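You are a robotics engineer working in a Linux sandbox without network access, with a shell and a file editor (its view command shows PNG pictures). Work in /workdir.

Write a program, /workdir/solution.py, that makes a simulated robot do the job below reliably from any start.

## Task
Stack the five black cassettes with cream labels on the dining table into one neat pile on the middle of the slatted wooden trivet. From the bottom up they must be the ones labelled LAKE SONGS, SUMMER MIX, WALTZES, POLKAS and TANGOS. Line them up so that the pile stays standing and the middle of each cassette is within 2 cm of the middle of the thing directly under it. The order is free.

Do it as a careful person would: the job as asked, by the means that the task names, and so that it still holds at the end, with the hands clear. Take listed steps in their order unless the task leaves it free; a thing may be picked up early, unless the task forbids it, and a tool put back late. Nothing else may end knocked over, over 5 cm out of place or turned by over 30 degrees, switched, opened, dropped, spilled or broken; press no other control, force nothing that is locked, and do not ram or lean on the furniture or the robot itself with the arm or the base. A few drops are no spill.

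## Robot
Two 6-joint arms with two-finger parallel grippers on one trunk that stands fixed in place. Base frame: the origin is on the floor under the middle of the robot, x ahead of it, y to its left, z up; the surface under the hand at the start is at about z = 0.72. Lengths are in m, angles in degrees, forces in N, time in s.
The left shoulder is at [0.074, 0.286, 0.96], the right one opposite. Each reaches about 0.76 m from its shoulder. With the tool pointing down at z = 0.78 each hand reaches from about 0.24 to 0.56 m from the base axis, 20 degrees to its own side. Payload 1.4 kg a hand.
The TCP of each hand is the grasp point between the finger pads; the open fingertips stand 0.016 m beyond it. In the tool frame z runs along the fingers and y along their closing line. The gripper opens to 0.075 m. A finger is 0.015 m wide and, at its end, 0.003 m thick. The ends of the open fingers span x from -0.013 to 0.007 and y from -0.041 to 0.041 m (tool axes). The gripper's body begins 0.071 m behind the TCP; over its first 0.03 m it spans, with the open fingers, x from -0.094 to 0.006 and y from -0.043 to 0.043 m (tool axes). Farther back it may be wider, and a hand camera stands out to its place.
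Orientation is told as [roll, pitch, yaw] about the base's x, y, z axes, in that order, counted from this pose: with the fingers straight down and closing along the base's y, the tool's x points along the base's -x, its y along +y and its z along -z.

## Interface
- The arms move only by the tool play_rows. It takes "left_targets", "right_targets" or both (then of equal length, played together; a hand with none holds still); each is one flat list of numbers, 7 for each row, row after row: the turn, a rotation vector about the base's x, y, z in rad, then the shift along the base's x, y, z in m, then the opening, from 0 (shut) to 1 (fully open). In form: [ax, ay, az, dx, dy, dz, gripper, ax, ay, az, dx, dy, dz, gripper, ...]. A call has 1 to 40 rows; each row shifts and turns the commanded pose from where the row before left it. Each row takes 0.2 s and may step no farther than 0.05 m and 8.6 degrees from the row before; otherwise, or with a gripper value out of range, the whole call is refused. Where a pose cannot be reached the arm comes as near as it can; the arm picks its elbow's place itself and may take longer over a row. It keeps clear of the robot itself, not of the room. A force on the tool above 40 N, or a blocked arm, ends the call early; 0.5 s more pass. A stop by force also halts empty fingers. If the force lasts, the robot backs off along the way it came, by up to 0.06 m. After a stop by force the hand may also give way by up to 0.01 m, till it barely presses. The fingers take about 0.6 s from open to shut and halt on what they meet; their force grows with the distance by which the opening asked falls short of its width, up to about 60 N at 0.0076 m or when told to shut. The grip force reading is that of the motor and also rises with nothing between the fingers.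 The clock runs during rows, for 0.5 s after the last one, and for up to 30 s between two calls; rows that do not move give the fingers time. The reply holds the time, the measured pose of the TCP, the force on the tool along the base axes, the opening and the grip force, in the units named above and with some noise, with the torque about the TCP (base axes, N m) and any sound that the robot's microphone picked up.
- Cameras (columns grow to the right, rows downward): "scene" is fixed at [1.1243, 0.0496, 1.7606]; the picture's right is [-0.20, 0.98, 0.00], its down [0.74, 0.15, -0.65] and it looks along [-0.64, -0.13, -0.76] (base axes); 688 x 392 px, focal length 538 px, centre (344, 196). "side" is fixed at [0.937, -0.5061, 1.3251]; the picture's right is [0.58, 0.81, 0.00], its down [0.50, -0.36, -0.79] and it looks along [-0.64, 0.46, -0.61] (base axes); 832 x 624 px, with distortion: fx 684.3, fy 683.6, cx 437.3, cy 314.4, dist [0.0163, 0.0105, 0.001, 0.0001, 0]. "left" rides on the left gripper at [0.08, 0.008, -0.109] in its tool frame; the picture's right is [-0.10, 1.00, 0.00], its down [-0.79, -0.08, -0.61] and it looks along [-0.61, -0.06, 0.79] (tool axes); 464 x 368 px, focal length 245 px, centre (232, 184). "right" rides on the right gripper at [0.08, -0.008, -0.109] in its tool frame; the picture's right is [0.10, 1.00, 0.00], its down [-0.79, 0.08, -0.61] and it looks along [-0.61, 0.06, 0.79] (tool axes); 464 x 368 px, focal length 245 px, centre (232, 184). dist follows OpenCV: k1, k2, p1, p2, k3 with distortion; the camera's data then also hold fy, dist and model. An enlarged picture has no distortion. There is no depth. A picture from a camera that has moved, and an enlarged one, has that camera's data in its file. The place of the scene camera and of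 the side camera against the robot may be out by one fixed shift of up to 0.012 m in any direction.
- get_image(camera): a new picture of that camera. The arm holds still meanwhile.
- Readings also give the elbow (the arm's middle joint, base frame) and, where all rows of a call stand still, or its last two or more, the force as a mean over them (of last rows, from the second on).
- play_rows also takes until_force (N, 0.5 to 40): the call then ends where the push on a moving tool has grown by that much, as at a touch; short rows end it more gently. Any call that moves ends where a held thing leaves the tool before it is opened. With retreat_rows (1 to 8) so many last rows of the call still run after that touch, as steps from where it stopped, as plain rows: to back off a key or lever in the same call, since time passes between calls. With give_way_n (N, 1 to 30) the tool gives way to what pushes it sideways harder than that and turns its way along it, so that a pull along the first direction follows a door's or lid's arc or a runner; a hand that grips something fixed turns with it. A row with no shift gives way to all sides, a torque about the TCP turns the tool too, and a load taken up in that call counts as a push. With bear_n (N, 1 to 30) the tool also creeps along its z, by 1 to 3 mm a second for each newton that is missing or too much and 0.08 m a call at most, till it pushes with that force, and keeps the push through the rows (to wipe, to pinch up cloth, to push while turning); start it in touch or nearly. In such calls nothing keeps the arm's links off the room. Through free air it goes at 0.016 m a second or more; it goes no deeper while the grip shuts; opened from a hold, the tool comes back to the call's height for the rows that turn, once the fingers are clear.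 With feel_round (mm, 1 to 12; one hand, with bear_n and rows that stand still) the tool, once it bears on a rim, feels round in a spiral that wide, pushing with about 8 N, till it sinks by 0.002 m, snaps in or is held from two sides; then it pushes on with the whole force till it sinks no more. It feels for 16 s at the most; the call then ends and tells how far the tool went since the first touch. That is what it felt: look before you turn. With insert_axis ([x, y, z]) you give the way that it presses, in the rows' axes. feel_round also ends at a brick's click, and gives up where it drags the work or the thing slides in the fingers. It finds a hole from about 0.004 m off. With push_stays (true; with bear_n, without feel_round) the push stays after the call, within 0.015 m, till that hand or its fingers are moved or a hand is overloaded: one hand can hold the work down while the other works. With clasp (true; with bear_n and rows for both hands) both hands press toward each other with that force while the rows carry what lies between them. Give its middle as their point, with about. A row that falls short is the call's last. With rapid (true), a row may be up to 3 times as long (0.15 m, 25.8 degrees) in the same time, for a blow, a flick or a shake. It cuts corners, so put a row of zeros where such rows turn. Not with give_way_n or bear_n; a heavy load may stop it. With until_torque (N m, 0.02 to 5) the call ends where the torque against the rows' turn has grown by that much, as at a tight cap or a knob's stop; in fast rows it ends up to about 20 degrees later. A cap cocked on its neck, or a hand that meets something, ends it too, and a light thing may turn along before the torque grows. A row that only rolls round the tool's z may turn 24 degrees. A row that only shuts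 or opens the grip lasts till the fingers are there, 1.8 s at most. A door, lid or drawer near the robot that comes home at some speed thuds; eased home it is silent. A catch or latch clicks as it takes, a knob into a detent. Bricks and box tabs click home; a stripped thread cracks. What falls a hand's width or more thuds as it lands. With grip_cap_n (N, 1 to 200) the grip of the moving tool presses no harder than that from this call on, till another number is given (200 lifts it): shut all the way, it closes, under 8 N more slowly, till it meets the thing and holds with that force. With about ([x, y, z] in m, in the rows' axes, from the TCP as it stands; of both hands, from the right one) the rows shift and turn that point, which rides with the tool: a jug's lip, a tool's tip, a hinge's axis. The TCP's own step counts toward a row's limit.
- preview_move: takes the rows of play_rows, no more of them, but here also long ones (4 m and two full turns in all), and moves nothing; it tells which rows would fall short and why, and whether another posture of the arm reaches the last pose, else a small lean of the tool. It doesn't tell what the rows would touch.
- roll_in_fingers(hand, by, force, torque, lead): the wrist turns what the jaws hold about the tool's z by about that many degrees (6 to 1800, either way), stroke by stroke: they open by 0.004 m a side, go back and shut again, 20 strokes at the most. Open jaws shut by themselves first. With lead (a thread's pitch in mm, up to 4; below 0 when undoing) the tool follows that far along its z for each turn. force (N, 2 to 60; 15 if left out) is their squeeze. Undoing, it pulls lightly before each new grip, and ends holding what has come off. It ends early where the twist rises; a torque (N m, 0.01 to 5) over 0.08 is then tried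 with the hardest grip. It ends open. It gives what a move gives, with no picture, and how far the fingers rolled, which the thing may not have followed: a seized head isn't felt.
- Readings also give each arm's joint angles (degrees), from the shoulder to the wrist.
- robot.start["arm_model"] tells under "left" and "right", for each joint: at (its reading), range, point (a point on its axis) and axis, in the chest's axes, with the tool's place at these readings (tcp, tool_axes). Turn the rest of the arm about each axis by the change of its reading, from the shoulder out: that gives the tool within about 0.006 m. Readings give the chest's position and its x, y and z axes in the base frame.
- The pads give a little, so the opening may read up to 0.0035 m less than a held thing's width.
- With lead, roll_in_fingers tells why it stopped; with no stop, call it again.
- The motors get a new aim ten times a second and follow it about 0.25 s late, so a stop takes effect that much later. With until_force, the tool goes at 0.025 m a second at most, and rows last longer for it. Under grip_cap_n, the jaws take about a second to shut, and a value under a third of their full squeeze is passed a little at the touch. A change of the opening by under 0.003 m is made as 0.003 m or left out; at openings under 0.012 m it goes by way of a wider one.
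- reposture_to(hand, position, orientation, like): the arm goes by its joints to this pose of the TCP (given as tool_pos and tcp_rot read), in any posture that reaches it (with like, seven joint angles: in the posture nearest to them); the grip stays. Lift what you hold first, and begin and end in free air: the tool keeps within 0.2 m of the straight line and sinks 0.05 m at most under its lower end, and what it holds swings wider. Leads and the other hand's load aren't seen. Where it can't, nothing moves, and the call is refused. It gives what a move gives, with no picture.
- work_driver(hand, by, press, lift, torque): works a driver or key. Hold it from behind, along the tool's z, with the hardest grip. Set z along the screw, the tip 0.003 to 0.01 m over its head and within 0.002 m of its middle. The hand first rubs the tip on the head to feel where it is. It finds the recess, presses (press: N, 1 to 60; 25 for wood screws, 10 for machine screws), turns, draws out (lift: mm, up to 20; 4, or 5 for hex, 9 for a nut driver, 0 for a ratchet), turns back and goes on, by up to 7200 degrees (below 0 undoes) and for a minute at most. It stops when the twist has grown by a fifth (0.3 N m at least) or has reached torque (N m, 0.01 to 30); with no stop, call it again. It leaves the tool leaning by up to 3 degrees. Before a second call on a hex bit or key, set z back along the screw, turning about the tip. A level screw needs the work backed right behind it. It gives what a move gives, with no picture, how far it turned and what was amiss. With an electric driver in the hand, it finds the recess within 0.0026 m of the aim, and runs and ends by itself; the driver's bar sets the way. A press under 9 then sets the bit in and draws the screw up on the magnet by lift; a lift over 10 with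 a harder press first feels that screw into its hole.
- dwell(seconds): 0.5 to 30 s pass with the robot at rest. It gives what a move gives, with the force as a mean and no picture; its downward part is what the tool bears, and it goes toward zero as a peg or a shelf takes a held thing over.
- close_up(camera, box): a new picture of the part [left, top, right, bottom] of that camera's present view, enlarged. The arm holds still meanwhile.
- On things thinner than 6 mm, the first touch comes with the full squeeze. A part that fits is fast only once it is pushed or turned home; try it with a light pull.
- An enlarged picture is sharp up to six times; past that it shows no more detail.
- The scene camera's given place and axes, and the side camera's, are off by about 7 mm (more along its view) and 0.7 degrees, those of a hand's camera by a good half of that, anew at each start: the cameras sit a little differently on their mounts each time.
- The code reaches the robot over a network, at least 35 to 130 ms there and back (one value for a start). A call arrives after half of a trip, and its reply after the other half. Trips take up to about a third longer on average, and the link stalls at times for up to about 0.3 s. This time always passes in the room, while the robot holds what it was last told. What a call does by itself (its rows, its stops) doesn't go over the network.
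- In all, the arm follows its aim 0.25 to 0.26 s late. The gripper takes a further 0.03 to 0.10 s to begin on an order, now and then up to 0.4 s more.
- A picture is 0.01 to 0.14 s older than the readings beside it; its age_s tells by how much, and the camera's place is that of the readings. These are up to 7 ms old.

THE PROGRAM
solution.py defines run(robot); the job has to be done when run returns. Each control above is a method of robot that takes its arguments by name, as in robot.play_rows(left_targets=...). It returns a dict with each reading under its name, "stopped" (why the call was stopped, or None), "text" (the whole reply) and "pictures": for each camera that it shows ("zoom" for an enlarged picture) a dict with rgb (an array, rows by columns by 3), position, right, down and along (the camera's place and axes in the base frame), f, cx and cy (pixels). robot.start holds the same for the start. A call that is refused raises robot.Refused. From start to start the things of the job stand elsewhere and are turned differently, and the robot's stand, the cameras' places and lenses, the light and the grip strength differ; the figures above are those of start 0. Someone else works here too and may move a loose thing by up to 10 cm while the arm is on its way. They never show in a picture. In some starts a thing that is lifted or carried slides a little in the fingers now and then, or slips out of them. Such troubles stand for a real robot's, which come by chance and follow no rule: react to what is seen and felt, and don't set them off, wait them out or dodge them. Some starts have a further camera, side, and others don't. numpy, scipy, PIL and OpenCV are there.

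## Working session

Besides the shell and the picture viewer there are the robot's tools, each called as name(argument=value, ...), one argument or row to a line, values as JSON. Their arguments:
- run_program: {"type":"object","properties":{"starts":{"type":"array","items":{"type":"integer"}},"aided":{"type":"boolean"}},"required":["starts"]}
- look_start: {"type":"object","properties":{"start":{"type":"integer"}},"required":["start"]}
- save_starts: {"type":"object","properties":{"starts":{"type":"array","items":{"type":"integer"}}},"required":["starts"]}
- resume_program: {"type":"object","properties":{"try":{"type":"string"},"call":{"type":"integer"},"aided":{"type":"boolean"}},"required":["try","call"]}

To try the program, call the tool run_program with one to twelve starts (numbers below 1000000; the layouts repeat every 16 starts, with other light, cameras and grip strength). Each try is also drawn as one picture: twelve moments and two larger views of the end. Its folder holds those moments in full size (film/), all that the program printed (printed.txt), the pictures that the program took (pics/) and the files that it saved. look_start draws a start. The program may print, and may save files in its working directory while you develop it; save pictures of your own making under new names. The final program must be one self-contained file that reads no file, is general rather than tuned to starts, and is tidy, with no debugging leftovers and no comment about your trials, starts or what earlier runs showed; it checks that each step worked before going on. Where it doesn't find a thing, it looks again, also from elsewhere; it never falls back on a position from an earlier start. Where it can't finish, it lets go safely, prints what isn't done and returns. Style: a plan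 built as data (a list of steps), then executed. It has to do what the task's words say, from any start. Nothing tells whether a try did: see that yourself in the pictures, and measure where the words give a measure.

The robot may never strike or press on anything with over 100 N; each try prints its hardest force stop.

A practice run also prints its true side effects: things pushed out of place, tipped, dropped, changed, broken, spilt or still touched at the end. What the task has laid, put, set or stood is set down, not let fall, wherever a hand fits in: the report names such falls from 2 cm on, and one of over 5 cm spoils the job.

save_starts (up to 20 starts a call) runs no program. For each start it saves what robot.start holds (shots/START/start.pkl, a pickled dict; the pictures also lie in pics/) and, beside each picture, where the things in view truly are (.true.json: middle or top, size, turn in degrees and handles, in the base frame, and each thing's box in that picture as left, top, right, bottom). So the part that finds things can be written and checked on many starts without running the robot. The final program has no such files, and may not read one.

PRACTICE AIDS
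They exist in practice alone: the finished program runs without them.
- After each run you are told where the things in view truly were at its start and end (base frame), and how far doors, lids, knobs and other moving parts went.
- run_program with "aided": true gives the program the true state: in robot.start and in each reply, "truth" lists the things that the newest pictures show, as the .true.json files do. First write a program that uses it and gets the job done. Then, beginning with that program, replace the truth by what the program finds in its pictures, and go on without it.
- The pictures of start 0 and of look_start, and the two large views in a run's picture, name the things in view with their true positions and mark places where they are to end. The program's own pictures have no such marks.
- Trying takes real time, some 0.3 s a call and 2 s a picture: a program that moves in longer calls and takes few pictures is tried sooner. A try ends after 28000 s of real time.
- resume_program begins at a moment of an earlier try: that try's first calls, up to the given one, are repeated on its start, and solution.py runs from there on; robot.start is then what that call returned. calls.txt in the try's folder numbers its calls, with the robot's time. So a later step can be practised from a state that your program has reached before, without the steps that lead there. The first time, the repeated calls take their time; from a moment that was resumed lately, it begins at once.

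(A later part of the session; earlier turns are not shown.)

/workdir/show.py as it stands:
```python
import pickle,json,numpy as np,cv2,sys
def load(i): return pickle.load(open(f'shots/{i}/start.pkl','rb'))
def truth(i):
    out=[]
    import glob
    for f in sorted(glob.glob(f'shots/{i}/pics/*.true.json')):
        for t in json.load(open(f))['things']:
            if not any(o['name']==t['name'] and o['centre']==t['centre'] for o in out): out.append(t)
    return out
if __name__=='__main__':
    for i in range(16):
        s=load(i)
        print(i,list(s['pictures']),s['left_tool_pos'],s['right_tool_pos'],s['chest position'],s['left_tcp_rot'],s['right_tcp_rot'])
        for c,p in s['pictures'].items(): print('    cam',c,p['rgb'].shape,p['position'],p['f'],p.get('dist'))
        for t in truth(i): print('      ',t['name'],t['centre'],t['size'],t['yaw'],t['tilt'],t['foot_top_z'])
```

View /workdir/pics/scenes0.png

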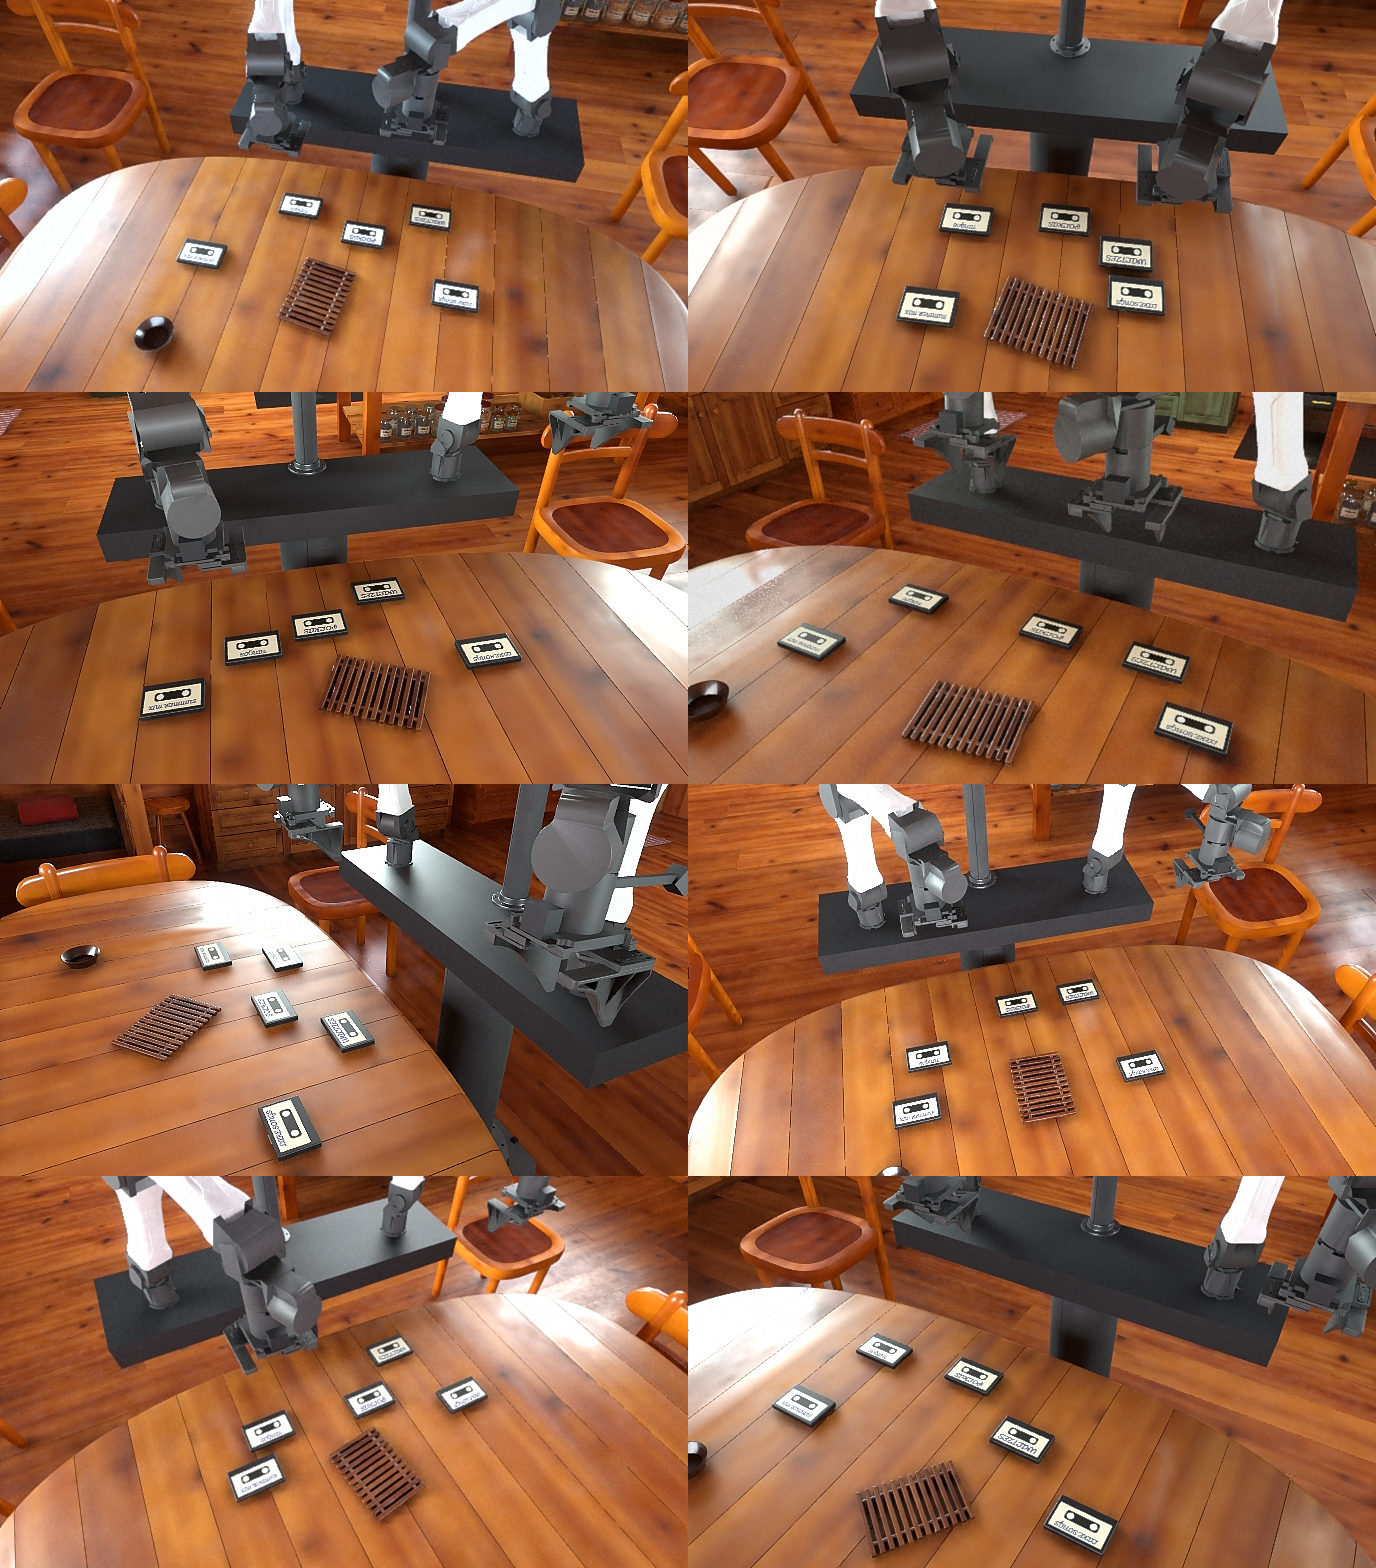

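View /workdir/pics/scenes1.png

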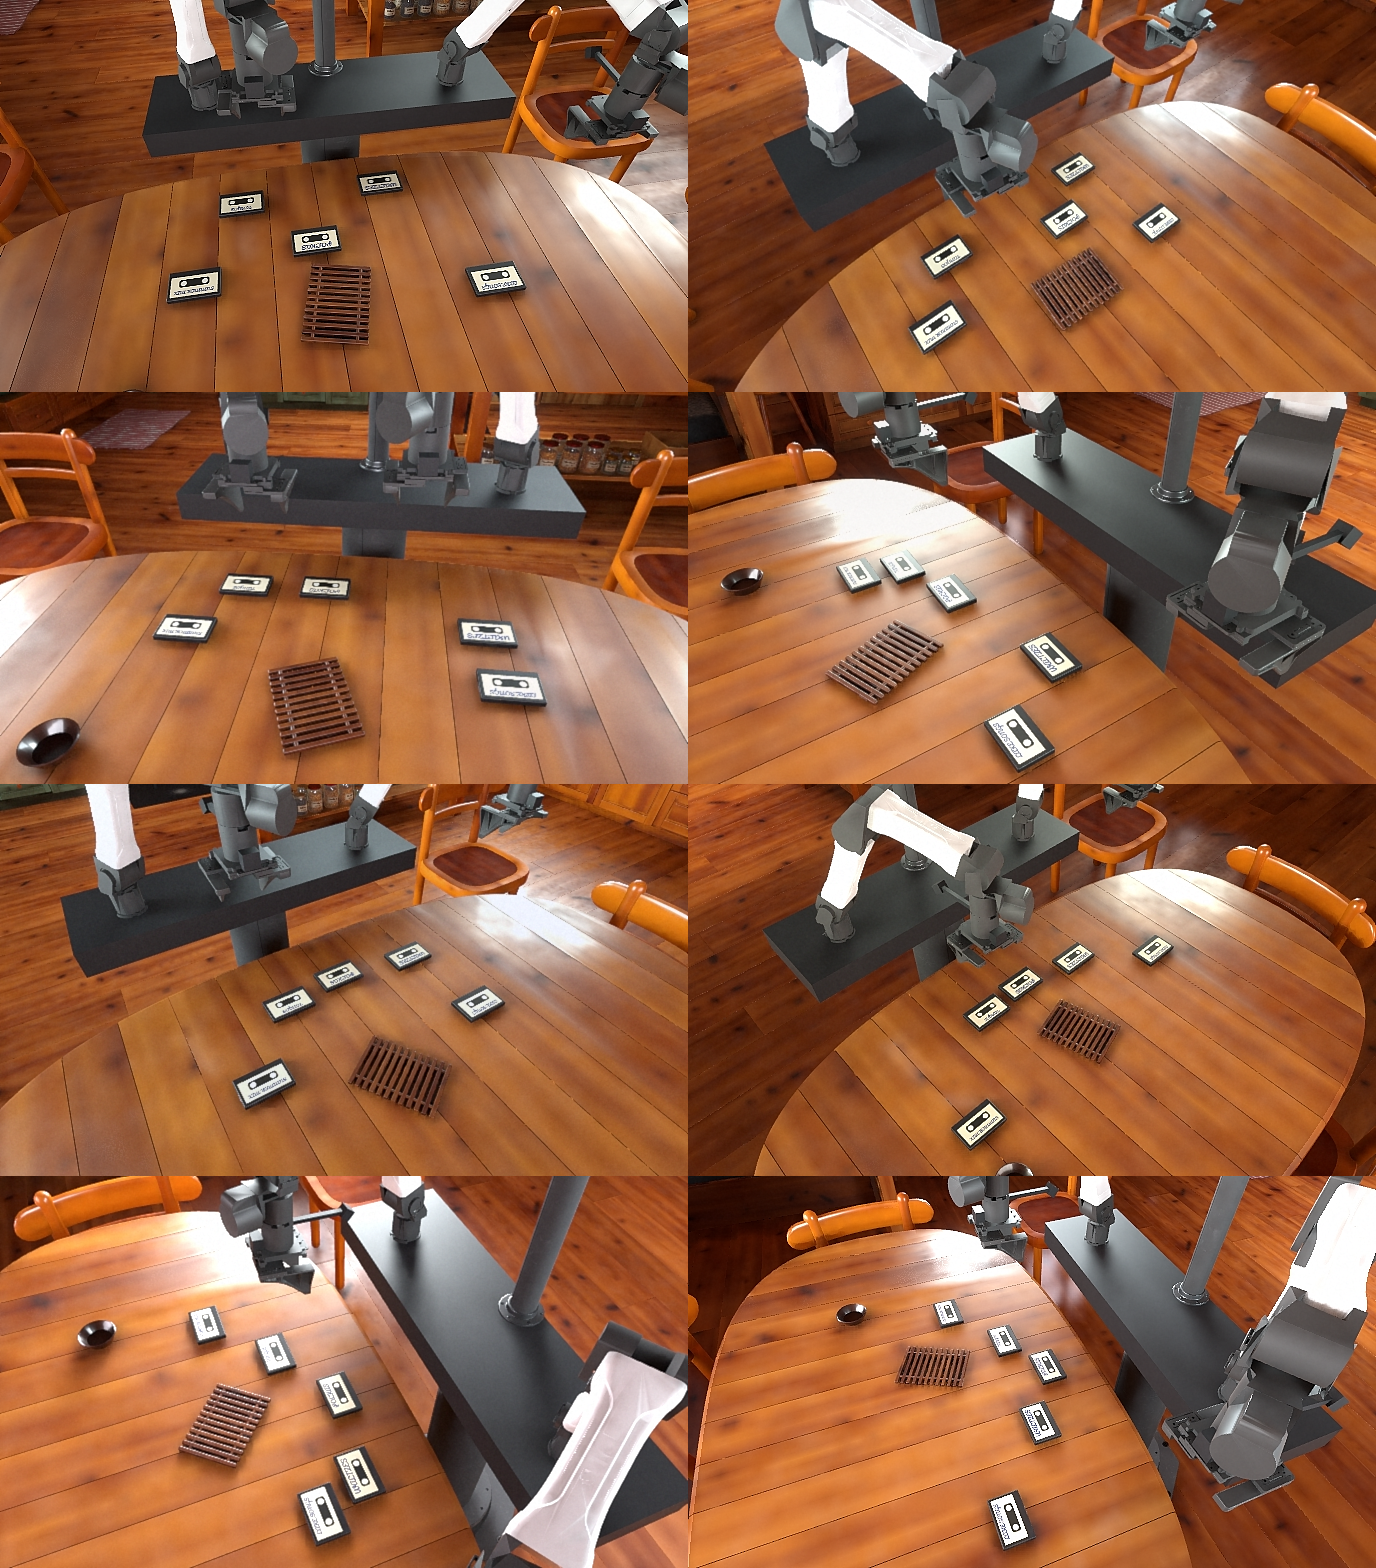

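```bash
cd /workdir; cat > solution.py <<'E'
import numpy as np, pickle, time, os
def proj(p,X):
    d=np.asarray(X)-p['position']
    z=d@p['along']
    return np.array([p['cx']+p['f']*(d@p['right'])/z,p['cy']+p['f']*(d@p['down'])/z])
def run(robot):
    print(os.getcwd(),os.listdir('.'),os.path.exists('/workdir/show.py'),[a for a in dir(robot) if not a.startswith('_')])
    s=robot.start
    print(s['truth'])
    log=[]
    for cam in ('scene','side'):
        p=s['pictures'][cam]
        for t in s['truth'] if isinstance(s['truth'],list) else s['truth']['things']:
            c=proj(p,t['centre']); d=np.linalg.norm(np.array(t['centre'])-p['position'])
            h=p['f']*(0.075 if t['name']=='cassette' else 0.12)/d
            t0=time.time()
            r=robot.close_up(camera=cam,box=[float(c[0]-h),float(c[1]-h*.8),float(c[0]+h),float(c[1]+h*.8)])
            print(cam,t['name'],time.time()-t0,r['text'],{k:(v.shape if k=='rgb' else v) for k,v in r['pictures']['zoom'].items()})
            log.append(r)
    for cam,box in (('left',[0,0,464,368]),('left',[132,60,332,260]),('right',[132,20,332,200]),('scene',[0,0,688,392]),('scene',[200,150,500,350])):
        r=robot.close_up(camera=cam,box=box); log.append(r)
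        print(cam,box,{k:(v.shape if k=='rgb' else v) for k,v in r['pictures']['zoom'].items()})
    t0=time.time()
    r=robot.play_rows(right_targets=[0,0,0,0,0,-0.02,1]*3); log.append(r)
    print(time.time()-t0,r['text'],list(r),list(r['pictures']))
    r=robot.preview_move(right_targets=[0,0,0,0.3,0,-0.1,1]); print(r)
    r=robot.dwell(seconds=0.5); print(r['text'])
    r=robot.get_image(camera='right'); print(r['text'],list(r))
    pickle.dump(log,open('log.pkl','wb'))
E
```

```text
(no output)
```

run_program(
  starts=[0],
  aided=true,
)

```text
start 0: the program ran to its end; ended at 4 s after 21 calls; force stops 0; side effects: none; picture: runs/002_start0/film.png
truly, at the start (base frame, m): cassette middle [0.49, 0.176, 0.725], turned -90.0 degrees; slatted trivet middle [0.547, -0.118, 0.724], turned 171.0 degrees; cassette middle [0.496, -0.404, 0.725], turned -90.0 degrees; cassette middle [0.283, 0.102, 0.725], turned -90.0 degrees; cassette middle [0.367, -0.048, 0.725], turned -90.0 degrees; cassette middle [0.311, -0.216, 0.725], turned -90.0 degrees
truly, at the end (base frame, m): cassette middle [0.49, 0.176, 0.725], turned -90.0 degrees; slatted trivet middle [0.547, -0.118, 0.724], turned 171.0 degrees; cassette middle [0.496, -0.404, 0.725], turned -90.0 degrees; cassette middle [0.283, 0.102, 0.725], turned -90.0 degrees; cassette middle [0.367, -0.048, 0.725], turned -90.0 degrees; cassette middle [0.311, -0.216, 0.725], turned -90.0 degrees
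oint angles', 'left_elbow', 'right_tool_pos', 'right_tcp_rot', 'right_ft_force', 'right_wrist_torque', 'right_width', 'right_grip_force', 'right_joint angles', 'right_elbow', "right joints allow a turn about the tool's z of", 'chest position', 'chest axes', 'truth', 'pictures'] []
{'stopped': None, 'text': "right hand would fall short: row 1 (row 1: the arm can't take that pose from this posture; short by 0.071 m and 0.0 degrees; no clear posture reaches the last pose from here; it does with the tool turned by [21.0, -21.0, 0.0] degrees about the base axes)", 'right hand would fall short': "row 1 (row 1: the arm can't take that pose from this posture; short by 0.071 m and 0.0 degrees; no clear posture reaches the last pose from here; it does with the tool turned by [21.0, -21.0, 0.0] degrees about the base axes)", 'truth': [{'name': 'cassette', 'centre': [0.49, 0.176, 0.725], 'size': [0.1, 0.064, 0.011], 'yaw': -90.0, 'tilt': 0, 'foot_top_z': [0.72, 0.731]}, {'name': 'slatted trivet', 'centre': [0.547, -0.118, 0.724], 'size': [0.164, 0.12, 0.008], 'yaw': 171.0, 'tilt': 0, 'foot_top_z': [0.72, 0.728]}, {'name': 'cassette', 'centre': [0.496, -0.404, 0.725], 'size': [0.1, 0.064, 0.011], 'yaw': -90.0, 'tilt': 0, 'foot_top_z': [0.72, 0.731]}, {'name': 'cassette', 'centre': [0.283, 0.102, 0.725], 'size': [0.1, 0.064, 0.011], 'yaw': -90.0, 'tilt': 0, 'foot_top_z': [0.72, 0.731]}, {'name': 'cassette', 'centre': [0.367, -0.048, 0.725], 'size': [0.1, 0.064, 0.011], 'yaw': -90.0, 'tilt': 0, 'foot_top_z': [0.72, 0.731]}, {'name': 'cassette', 'centre': [0.311, -0.216, 0.725], 'size': [0.1, 0.064, 0.011], 'yaw': -90.0, 'tilt': 0, 'foot_top_z': [0.72, 0.731]}], 'pictures': {}}
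t: 4.2
left_tool_pos: [0.2698, 0.0346, 0.9906]
left_tcp_rot: [-0.5, 0.1, -0.2]
left_ft_force: [0.2, 0.8, 0.3]
left_mean force: [-0.08, -0.14, 0.23]
left_wrist_torque: [0.0, 0.0, 0.02]
left_width: 0.075
left_grip_force: 0.1
left_joint angles: [46.1, 21.1, 0.0, 77.1, 81.5, 89.6, 45.9]
left_elbow: [0.1402, 0.2171, 1.2061]
right_tool_pos: [0.3132, -0.2441, 0.8823]
right_tcp_rot: [-0.3, -0.6, -0.1]
right_ft_force: [0.6, 0.3, 0.7]
right_mean force: [0.63, 0.09, 1.42]
right_wrist_torque: [-0.01, 0.04, 0.03]
right_width: 0.075
right_grip_force: 0.0
right_joint angles: [10.9, 10.2, 0.0, 116.1, 53.1, 90.4, 11.0]
right_elbow: [0.1261, -0.2869, 1.2201]
chest position: [-0.0001, -0.0, 0.9601]
chest axes: [[1.0, 0.0, 0.0], [0.0, 1.0, 0.0], [0.0, 0.0, 1.0]]
taken ['stopped', 'text', 'taken', 'truth', 'pictures']
```

```bash
cd /workdir; ls -R runs/002_start0 | head -80; cut -c1-420 runs/002_start0/printed.txt | head -60; cat runs/002_start0/calls.txt | cut -c1-200
```

```text
runs/002_start0:
calls.txt
film
film.png
log.pkl
pics
printed.txt
solution.py

runs/002_start0/film:
00_0s.png
01_0s.png
02_0s.png
03_0s.png
04_0s.png
05_0s.png
06_4s.png
07_4s.png
08_4s.png
09_4s.png
10_4s.png
11_4s.png

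runs/002_start0/pics:
000_left.json
000_left.png
000_right.json
000_right.png
000_scene.json
000_scene.png
000_side.json
000_side.png
001_zoom.json
001_zoom.png
002_zoom.json
002_zoom.png
003_zoom.json
003_zoom.png
004_zoom.json
004_zoom.png
005_zoom.json
005_zoom.png
006_zoom.json
006_zoom.png
007_zoom.json
007_zoom.png
008_zoom.json
008_zoom.png
009_zoom.json
009_zoom.png
010_zoom.json
010_zoom.png
011_zoom.json
011_zoom.png
012_zoom.json
012_zoom.png
013_zoom.json
013_zoom.png
014_zoom.json
014_zoom.png
015_zoom.json
015_zoom.png
016_zoom.json
016_zoom.png
017_zoom.json
017_zoom.png
021_right.json
021_right.png
/workdir/runs/002_start0 ['.link', 'solution.py', 'printed.txt', 'pics'] True ['Refused', 'start']
[{'name': 'cassette', 'centre': [0.49, 0.176, 0.725], 'size': [0.1, 0.064, 0.011], 'yaw': -90.0, 'tilt': 0, 'foot_top_z': [0.72, 0.731]}, {'name': 'slatted trivet', 'centre': [0.547, -0.118, 0.724], 'size': [0.164, 0.12, 0.008], 'yaw': 171.0, 'tilt': 0, 'foot_top_z': [0.72, 0.728]}, {'name': 'cassette', 'centre': [0.496, -0.404, 0.725], 'size': [0.1, 0.064, 0.011], 'yaw': -90.0, 'tilt': 0, 'foot_top_z': [0.72, 0.731]
scene cassette 0.5584335327148438 7.41 times; it has an f, cx and cy of its own {'position': array([1.1243, 0.0496, 1.7606]), 'right': array([-0.2034,  0.9791,  0.    ]), 'down': array([ 0.7443,  0.1546, -0.6497]), 'along': array([-0.6361, -0.1321, -0.7602]), 'f': 3990.4, 'cx': -515.2, 'cy': -552.8, 'age_s': 0.091, 'rgb': (392, 688, 3)}
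scene slatted trivet 0.49182701110839844 4.54 times; it has an f, cx and cy of its own {'position': array([1.1243, 0.0496, 1.7606]), 'right': array([-0.2034,  0.9791,  0.    ]), 'down': array([ 0.7443,  0.1546, -0.6497]), 'along': array([-0.6361, -0.1321, -0.7602]), 'f': 2446.1, 'cx': 441.0, 'cy': -256.6, 'age_s': 0.091, 'rgb': (392, 688, 3)}
scene cassette 0.48600316047668457 7.86 times; it has an f, cx and cy of its own {'position': array([1.1243, 0.0496, 1.7606]), 'right': array([-0.2034,  0.9791,  0.    ]), 'down': array([ 0.7443,  0.1546, -0.6497]), 'along': array([-0.6361, -0.1321, -0.7602]), 'f': 4230.3, 'cx': 1417.1, 'cy': -262.4, 'age_s': 0.091, 'rgb': (392, 688, 3)}
scene cassette 0.45421814918518066 8.10 times; it has an f, cx and cy of its own {'position': array([1.1243, 0.0496, 1.7606]), 'right': array([-0.2034,  0.9791,  0.    ]), 'down': array([ 0.7443,  0.1546, -0.6497]), 'along': array([-0.6361, -0.1321, -0.7602]), 'f': 4361.5, 'cx': -393.4, 'cy': 14.6, 'age_s': 0.092, 'rgb': (392, 688, 3)}
scene cassette 0.46533942222595215 7.81 times; it has an f, cx and cy of its own {'position': array([1.1243, 0.0496, 1.7606]), 'right': array([-0.2034,  0.9791,  0.    ]), 'down': array([ 0.7443,  0.1546, -0.6497]), 'along': array([-0.6361, -0.1321, -0.7602]), 'f': 4205.1, 'cx': 151.9, 'cy': -112.4, 'age_s': 0.092, 'rgb': (392, 688, 3)}
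scene cassette 0.4553971290588379 8.15 times; it has an f, cx and cy of its own {'position': array([1.1243, 0.0496, 1.7606]), 'right': array([-0.2034,  0.9791,  0.    ]), 'down': array([ 0.7443,  0.1546, -0.6497]), 'along': array([-0.6361, -0.1321, -0.7602]), 'f': 4388.7, 'cx': 654.1, 'cy': 109.2, 'age_s': 0.115, 'rgb': (392, 688, 3)}
side cassette 0.8962666988372803 7.73 times; it has an f, cx and cy of its own {'position': array([ 0.937 , -0.5061,  1.3251]), 'right': array([0.581 , 0.8139, 0.    ]), 'down': array([ 0.4991, -0.3562, -0.79  ]), 'along': array([-0.643 ,  0.4589, -0.6132]), 'f': 5290.3, 'cx': -1195.0, 'cy': 270.0, 'age_s': 0.1, 'rgb': (627, 832, 3)}
side slatted trivet 0.8645281791687012 3.90 times; it has an f, cx and cy of its own {'position': array([ 0.937 , -0.5061,  1.3251]), 'right': array([0.581 , 0.8139, 0.    ]), 'down': array([ 0.4991, -0.3562, -0.79  ]), 'along': array([-0.643 ,  0.4589, -0.6132]), 'f': 2665.7, 'cx': 117.9, 'cy': -160.3, 'age_s': 0.1, 'rgb': (627, 832, 3)}
side cassette 0.7402698993682861 5.76 times; it has an f, cx and cy of its own {'position': array([ 0.937 , -0.5061,  1.3251]), 'right': array([0.581 , 0.8139, 0.    ]), 'down': array([ 0.4991, -0.3562, -0.79  ]), 'along': array([-0.643 ,  0.4589, -0.6132]), 'f': 3944.5, 'cx': 1390.4, 'cy': -911.4, 'age_s': 0.1, 'rgb': (627, 832, 3)}
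side cassette 0.7190346717834473 8.21 times; it has an f, cx and cy of its own {'position': array([ 0.937 , -0.5061,  1.3251]), 'right': array([0.581 , 0.8139, 0.    ]), 'down': array([ 0.4991, -0.3562, -0.79  ]), 'along': array([-0.643 ,  0.4589, -0.6132]), 'f': 5619.5, 'cx': -189.1, 'cy': 676.4, 'age_s': 0.09, 'rgb': (627, 832, 3)}
side cassette 0.9451115131378174 7.22 times; it has an f, cx and cy of its own {'position': array([ 0.937 , -0.5061,  1.3251]), 'right': array([0.581 , 0.8139, 0.    ]), 'down': array([ 0.4991, -0.3562, -0.79  ]), 'along': array([-0.643 ,  0.4589, -0.6132]), 'f': 4940.0, 'cx': 198.3, 'cy': 175.7, 'age_s': 0.098, 'rgb': (627, 832, 3)}
side cassette 0.7752804756164551 6.98 times; it has an f, cx and cy of its own {'position': array([ 0.937 , -0.5061,  1.3251]), 'right': array([0.581 , 0.8139, 0.    ]), 'down': array([ 0.4991, -0.3562, -0.79  ]), 'along': array([-0.643 ,  0.4589, -0.6132]), 'f': 4775.0, 'cx': 1089.7, 'cy': 5.1, 'age_s': 0.108, 'rgb': (627, 832, 3)}
left [0, 0, 464, 368] {'position': array([0.1899, 0.0432, 1.0992]), 'right': array([ 0.1003,  0.9949, -0.0085]), 'down': array([ 0.7879, -0.0742,  0.6113]), 'along': array([ 0.6075, -0.0679, -0.7914]), 'f': 245.3, 'cx': 232.0, 'cy': 184.0, 'age_s': 0.099, 'rgb': (368, 464, 3)}
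left [132, 60, 332, 260] {'position': array([0.1899, 0.0432, 1.0992]), 'right': array([ 0.1003,  0.9949, -0.0085]), 'down': array([ 0.7879, -0.0742,  0.6113]), 'along': array([ 0.6075, -0.0679, -0.7914]), 'f': 451.3, 'cx': 232.0, 'cy': 228.2, 'age_s': 0.099, 'rgb': (368, 464, 3)}
right [132, 20, 332, 200] {'position': array([ 0.2314, -0.2505,  1.0494]), 'right': array([-0.0963,  0.9954, -0.0054]), 'down': array([0.7853, 0.0793, 0.6139]), 'along': array([ 0.6116,  0.0549, -0.7893]), 'f': 501.4, 'cx': 232.0, 'cy': 335.3, 'age_s': 0.104, 'rgb': (368, 464, 3)}
scene [0, 0, 688, 392] {'position': array([1.1243, 0.0496, 1.7606]), 'right': array([-0.2034,  0.9791,  0.    ]), 'down': array([ 0.7443,  0.1546, -0.6497]), 'along': array([-0.6361, -0.1321, -0.7602]), 'f': 538.5, 'cx': 344.0, 'cy': 196.0, 'age_s': 0.115, 'rgb': (392, 688, 3)}
scene [200, 150, 500, 350] {'position': array([1.1243, 0.0496, 1.7606]), 'right': array([-0.2034,  0.9791,  0.    ]), 'down': array([ 0.7443,  0.1546, -0.6497]), 'along': array([-0.6361, -0.1321, -0.7602]), 'f': 1055.5, 'cx': 332.2, 'cy': 90.2, 'age_s': 0.105, 'rgb': (392, 688, 3)}
1.690922498703003 t: 3.0
left_tool_pos: [0.2698, 0.0346, 0.9906]
left_tcp_rot: [-0.5, 0.1, -0.2]
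left_ft_force: [-0.6, 0.5, -0.2]
left_wrist_torque: [-0.01, 0.03, 0.0]
left_width: 0.075
left_grip_force: 0.1
left_joint angles: [46.1, 21.1, 0.0, 77.1, 81.5, 89.6, 45.9]
left_elbow: [0.1402, 0.2171, 1.2061]
right_tool_pos: [0.3134, -0.2442, 0.8824]
right_tcp_rot: [-0.2, -0.7, -0.1]
right_ft_force: [0.5, 1.1, 1.3]
right_wrist_torque: [-0.01, 0.06, 0.0]
right_width: 0.075
right_grip_force: 0.0
right_joint angles: [10.8, 10.2, 0.0, 116.1, 53.1, 90.4, 11.0]
right_elbow: [0.1261, -0.2869, 1.2201]
right joints allow a turn about the tool's z of: [110.0, -130.0]
chest position: [-0.0001, -0.0, 0.9601]
chest axes: [[1.0, 0.0, 0.0], [0.0, 1.0, 0.0], [0.0, 0.0, 1.0]] ['stopped', 'text', 't', 'left_tool_pos', 'left_tcp_rot', 'left_ft_force', 'left_wrist_torque', 'left_width', 'left_grip_force', 'left_joint angles', 'left_elbow', 'right_tool_pos', 'right_tcp_rot', 'right_ft_force', 'right_wrist_torque', 'right_width', 'right_grip_force', 'right_joint angles', 'right_elbow', "right joints allow a turn about the tool's z
{'stopped': None, 'text': "right hand would fall short: row 1 (row 1: the arm can't take that pose from this posture; short by 0.071 m and 0.0 degrees; no clear posture reaches the last pose from here; it does with the tool turned by [21.0, -21.0, 0.0] degrees about the base axes)", 'right hand would fall short': "row 1 (row 1: the arm can't take that pose from this posture; short by 0.071 m and 0.0 degrees; no clear
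t: 4.2
left_tool_pos: [0.2698, 0.0346, 0.9906]
left_tcp_rot: [-0.5, 0.1, -0.2]
left_ft_force: [0.2, 0.8, 0.3]
left_mean force: [-0.08, -0.14, 0.23]
left_wrist_torque: [0.0, 0.0, 0.02]
left_width: 0.075
left_grip_force: 0.1
left_joint angles: [46.1, 21.1, 0.0, 77.1, 81.5, 89.6, 45.9]
left_elbow: [0.1402, 0.2171, 1.2061]
right_tool_pos: [0.3132, -0.2441, 0.8823]
right_tcp_rot: [-0.3, -0.6, -0.1]
right_ft_force: [0.6, 0.3, 0.7]
right_mean force: [0.63, 0.09, 1.42]
right_wrist_torque: [-0.01, 0.04, 0.03]
right_width: 0.075
right_grip_force: 0.0
right_joint angles: [10.9, 10.2, 0.0, 116.1, 53.1, 90.4, 11.0]
right_elbow: [0.1261, -0.2869, 1.2201]
chest position: [-0.0001, -0.0, 0.9601]
1 0.1 s close_up
2 0.2 s close_up
3 0.3 s close_up
4 0.4 s close_up
5 0.5 s close_up
6 0.6 s close_up
7 0.7 s close_up
8 0.8 s close_up
9 0.9 s close_up
10 0.9 s close_up
11 1.2 s close_up
12 1.3 s close_up
13 1.4 s close_up
14 1.5 s close_up
15 1.6 s close_up
16 1.7 s close_up
17 1.8 s close_up
18 3.0 s play_rows
19 3.1 s preview_move
20 4.2 s dwell
21 4.3 s get_image
```

```bash
cd /workdir; python3 - <<'E'
import cv2,numpy as np
R='runs/002_start0/pics/'
ims=[cv2.imread(R+f'{i:03d}_zoom.png') for i in range(1,7)]
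cv2.imwrite('pics/a.png',np.vstack([np.hstack(ims[j:j+2]) for j in (0,2,4)]))
ims=[cv2.imread(R+f'{i:03d}_zoom.png') for i in (8,9)]
b=[cv2.resize(cv2.imread(R+f'{i:03d}_zoom.png'),(832,660)) for i in (13,15)]
cv2.imwrite('pics/b.png',np.vstack([np.hstack(ims),np.hstack(b)]))
E
```

```text
(no output)
```

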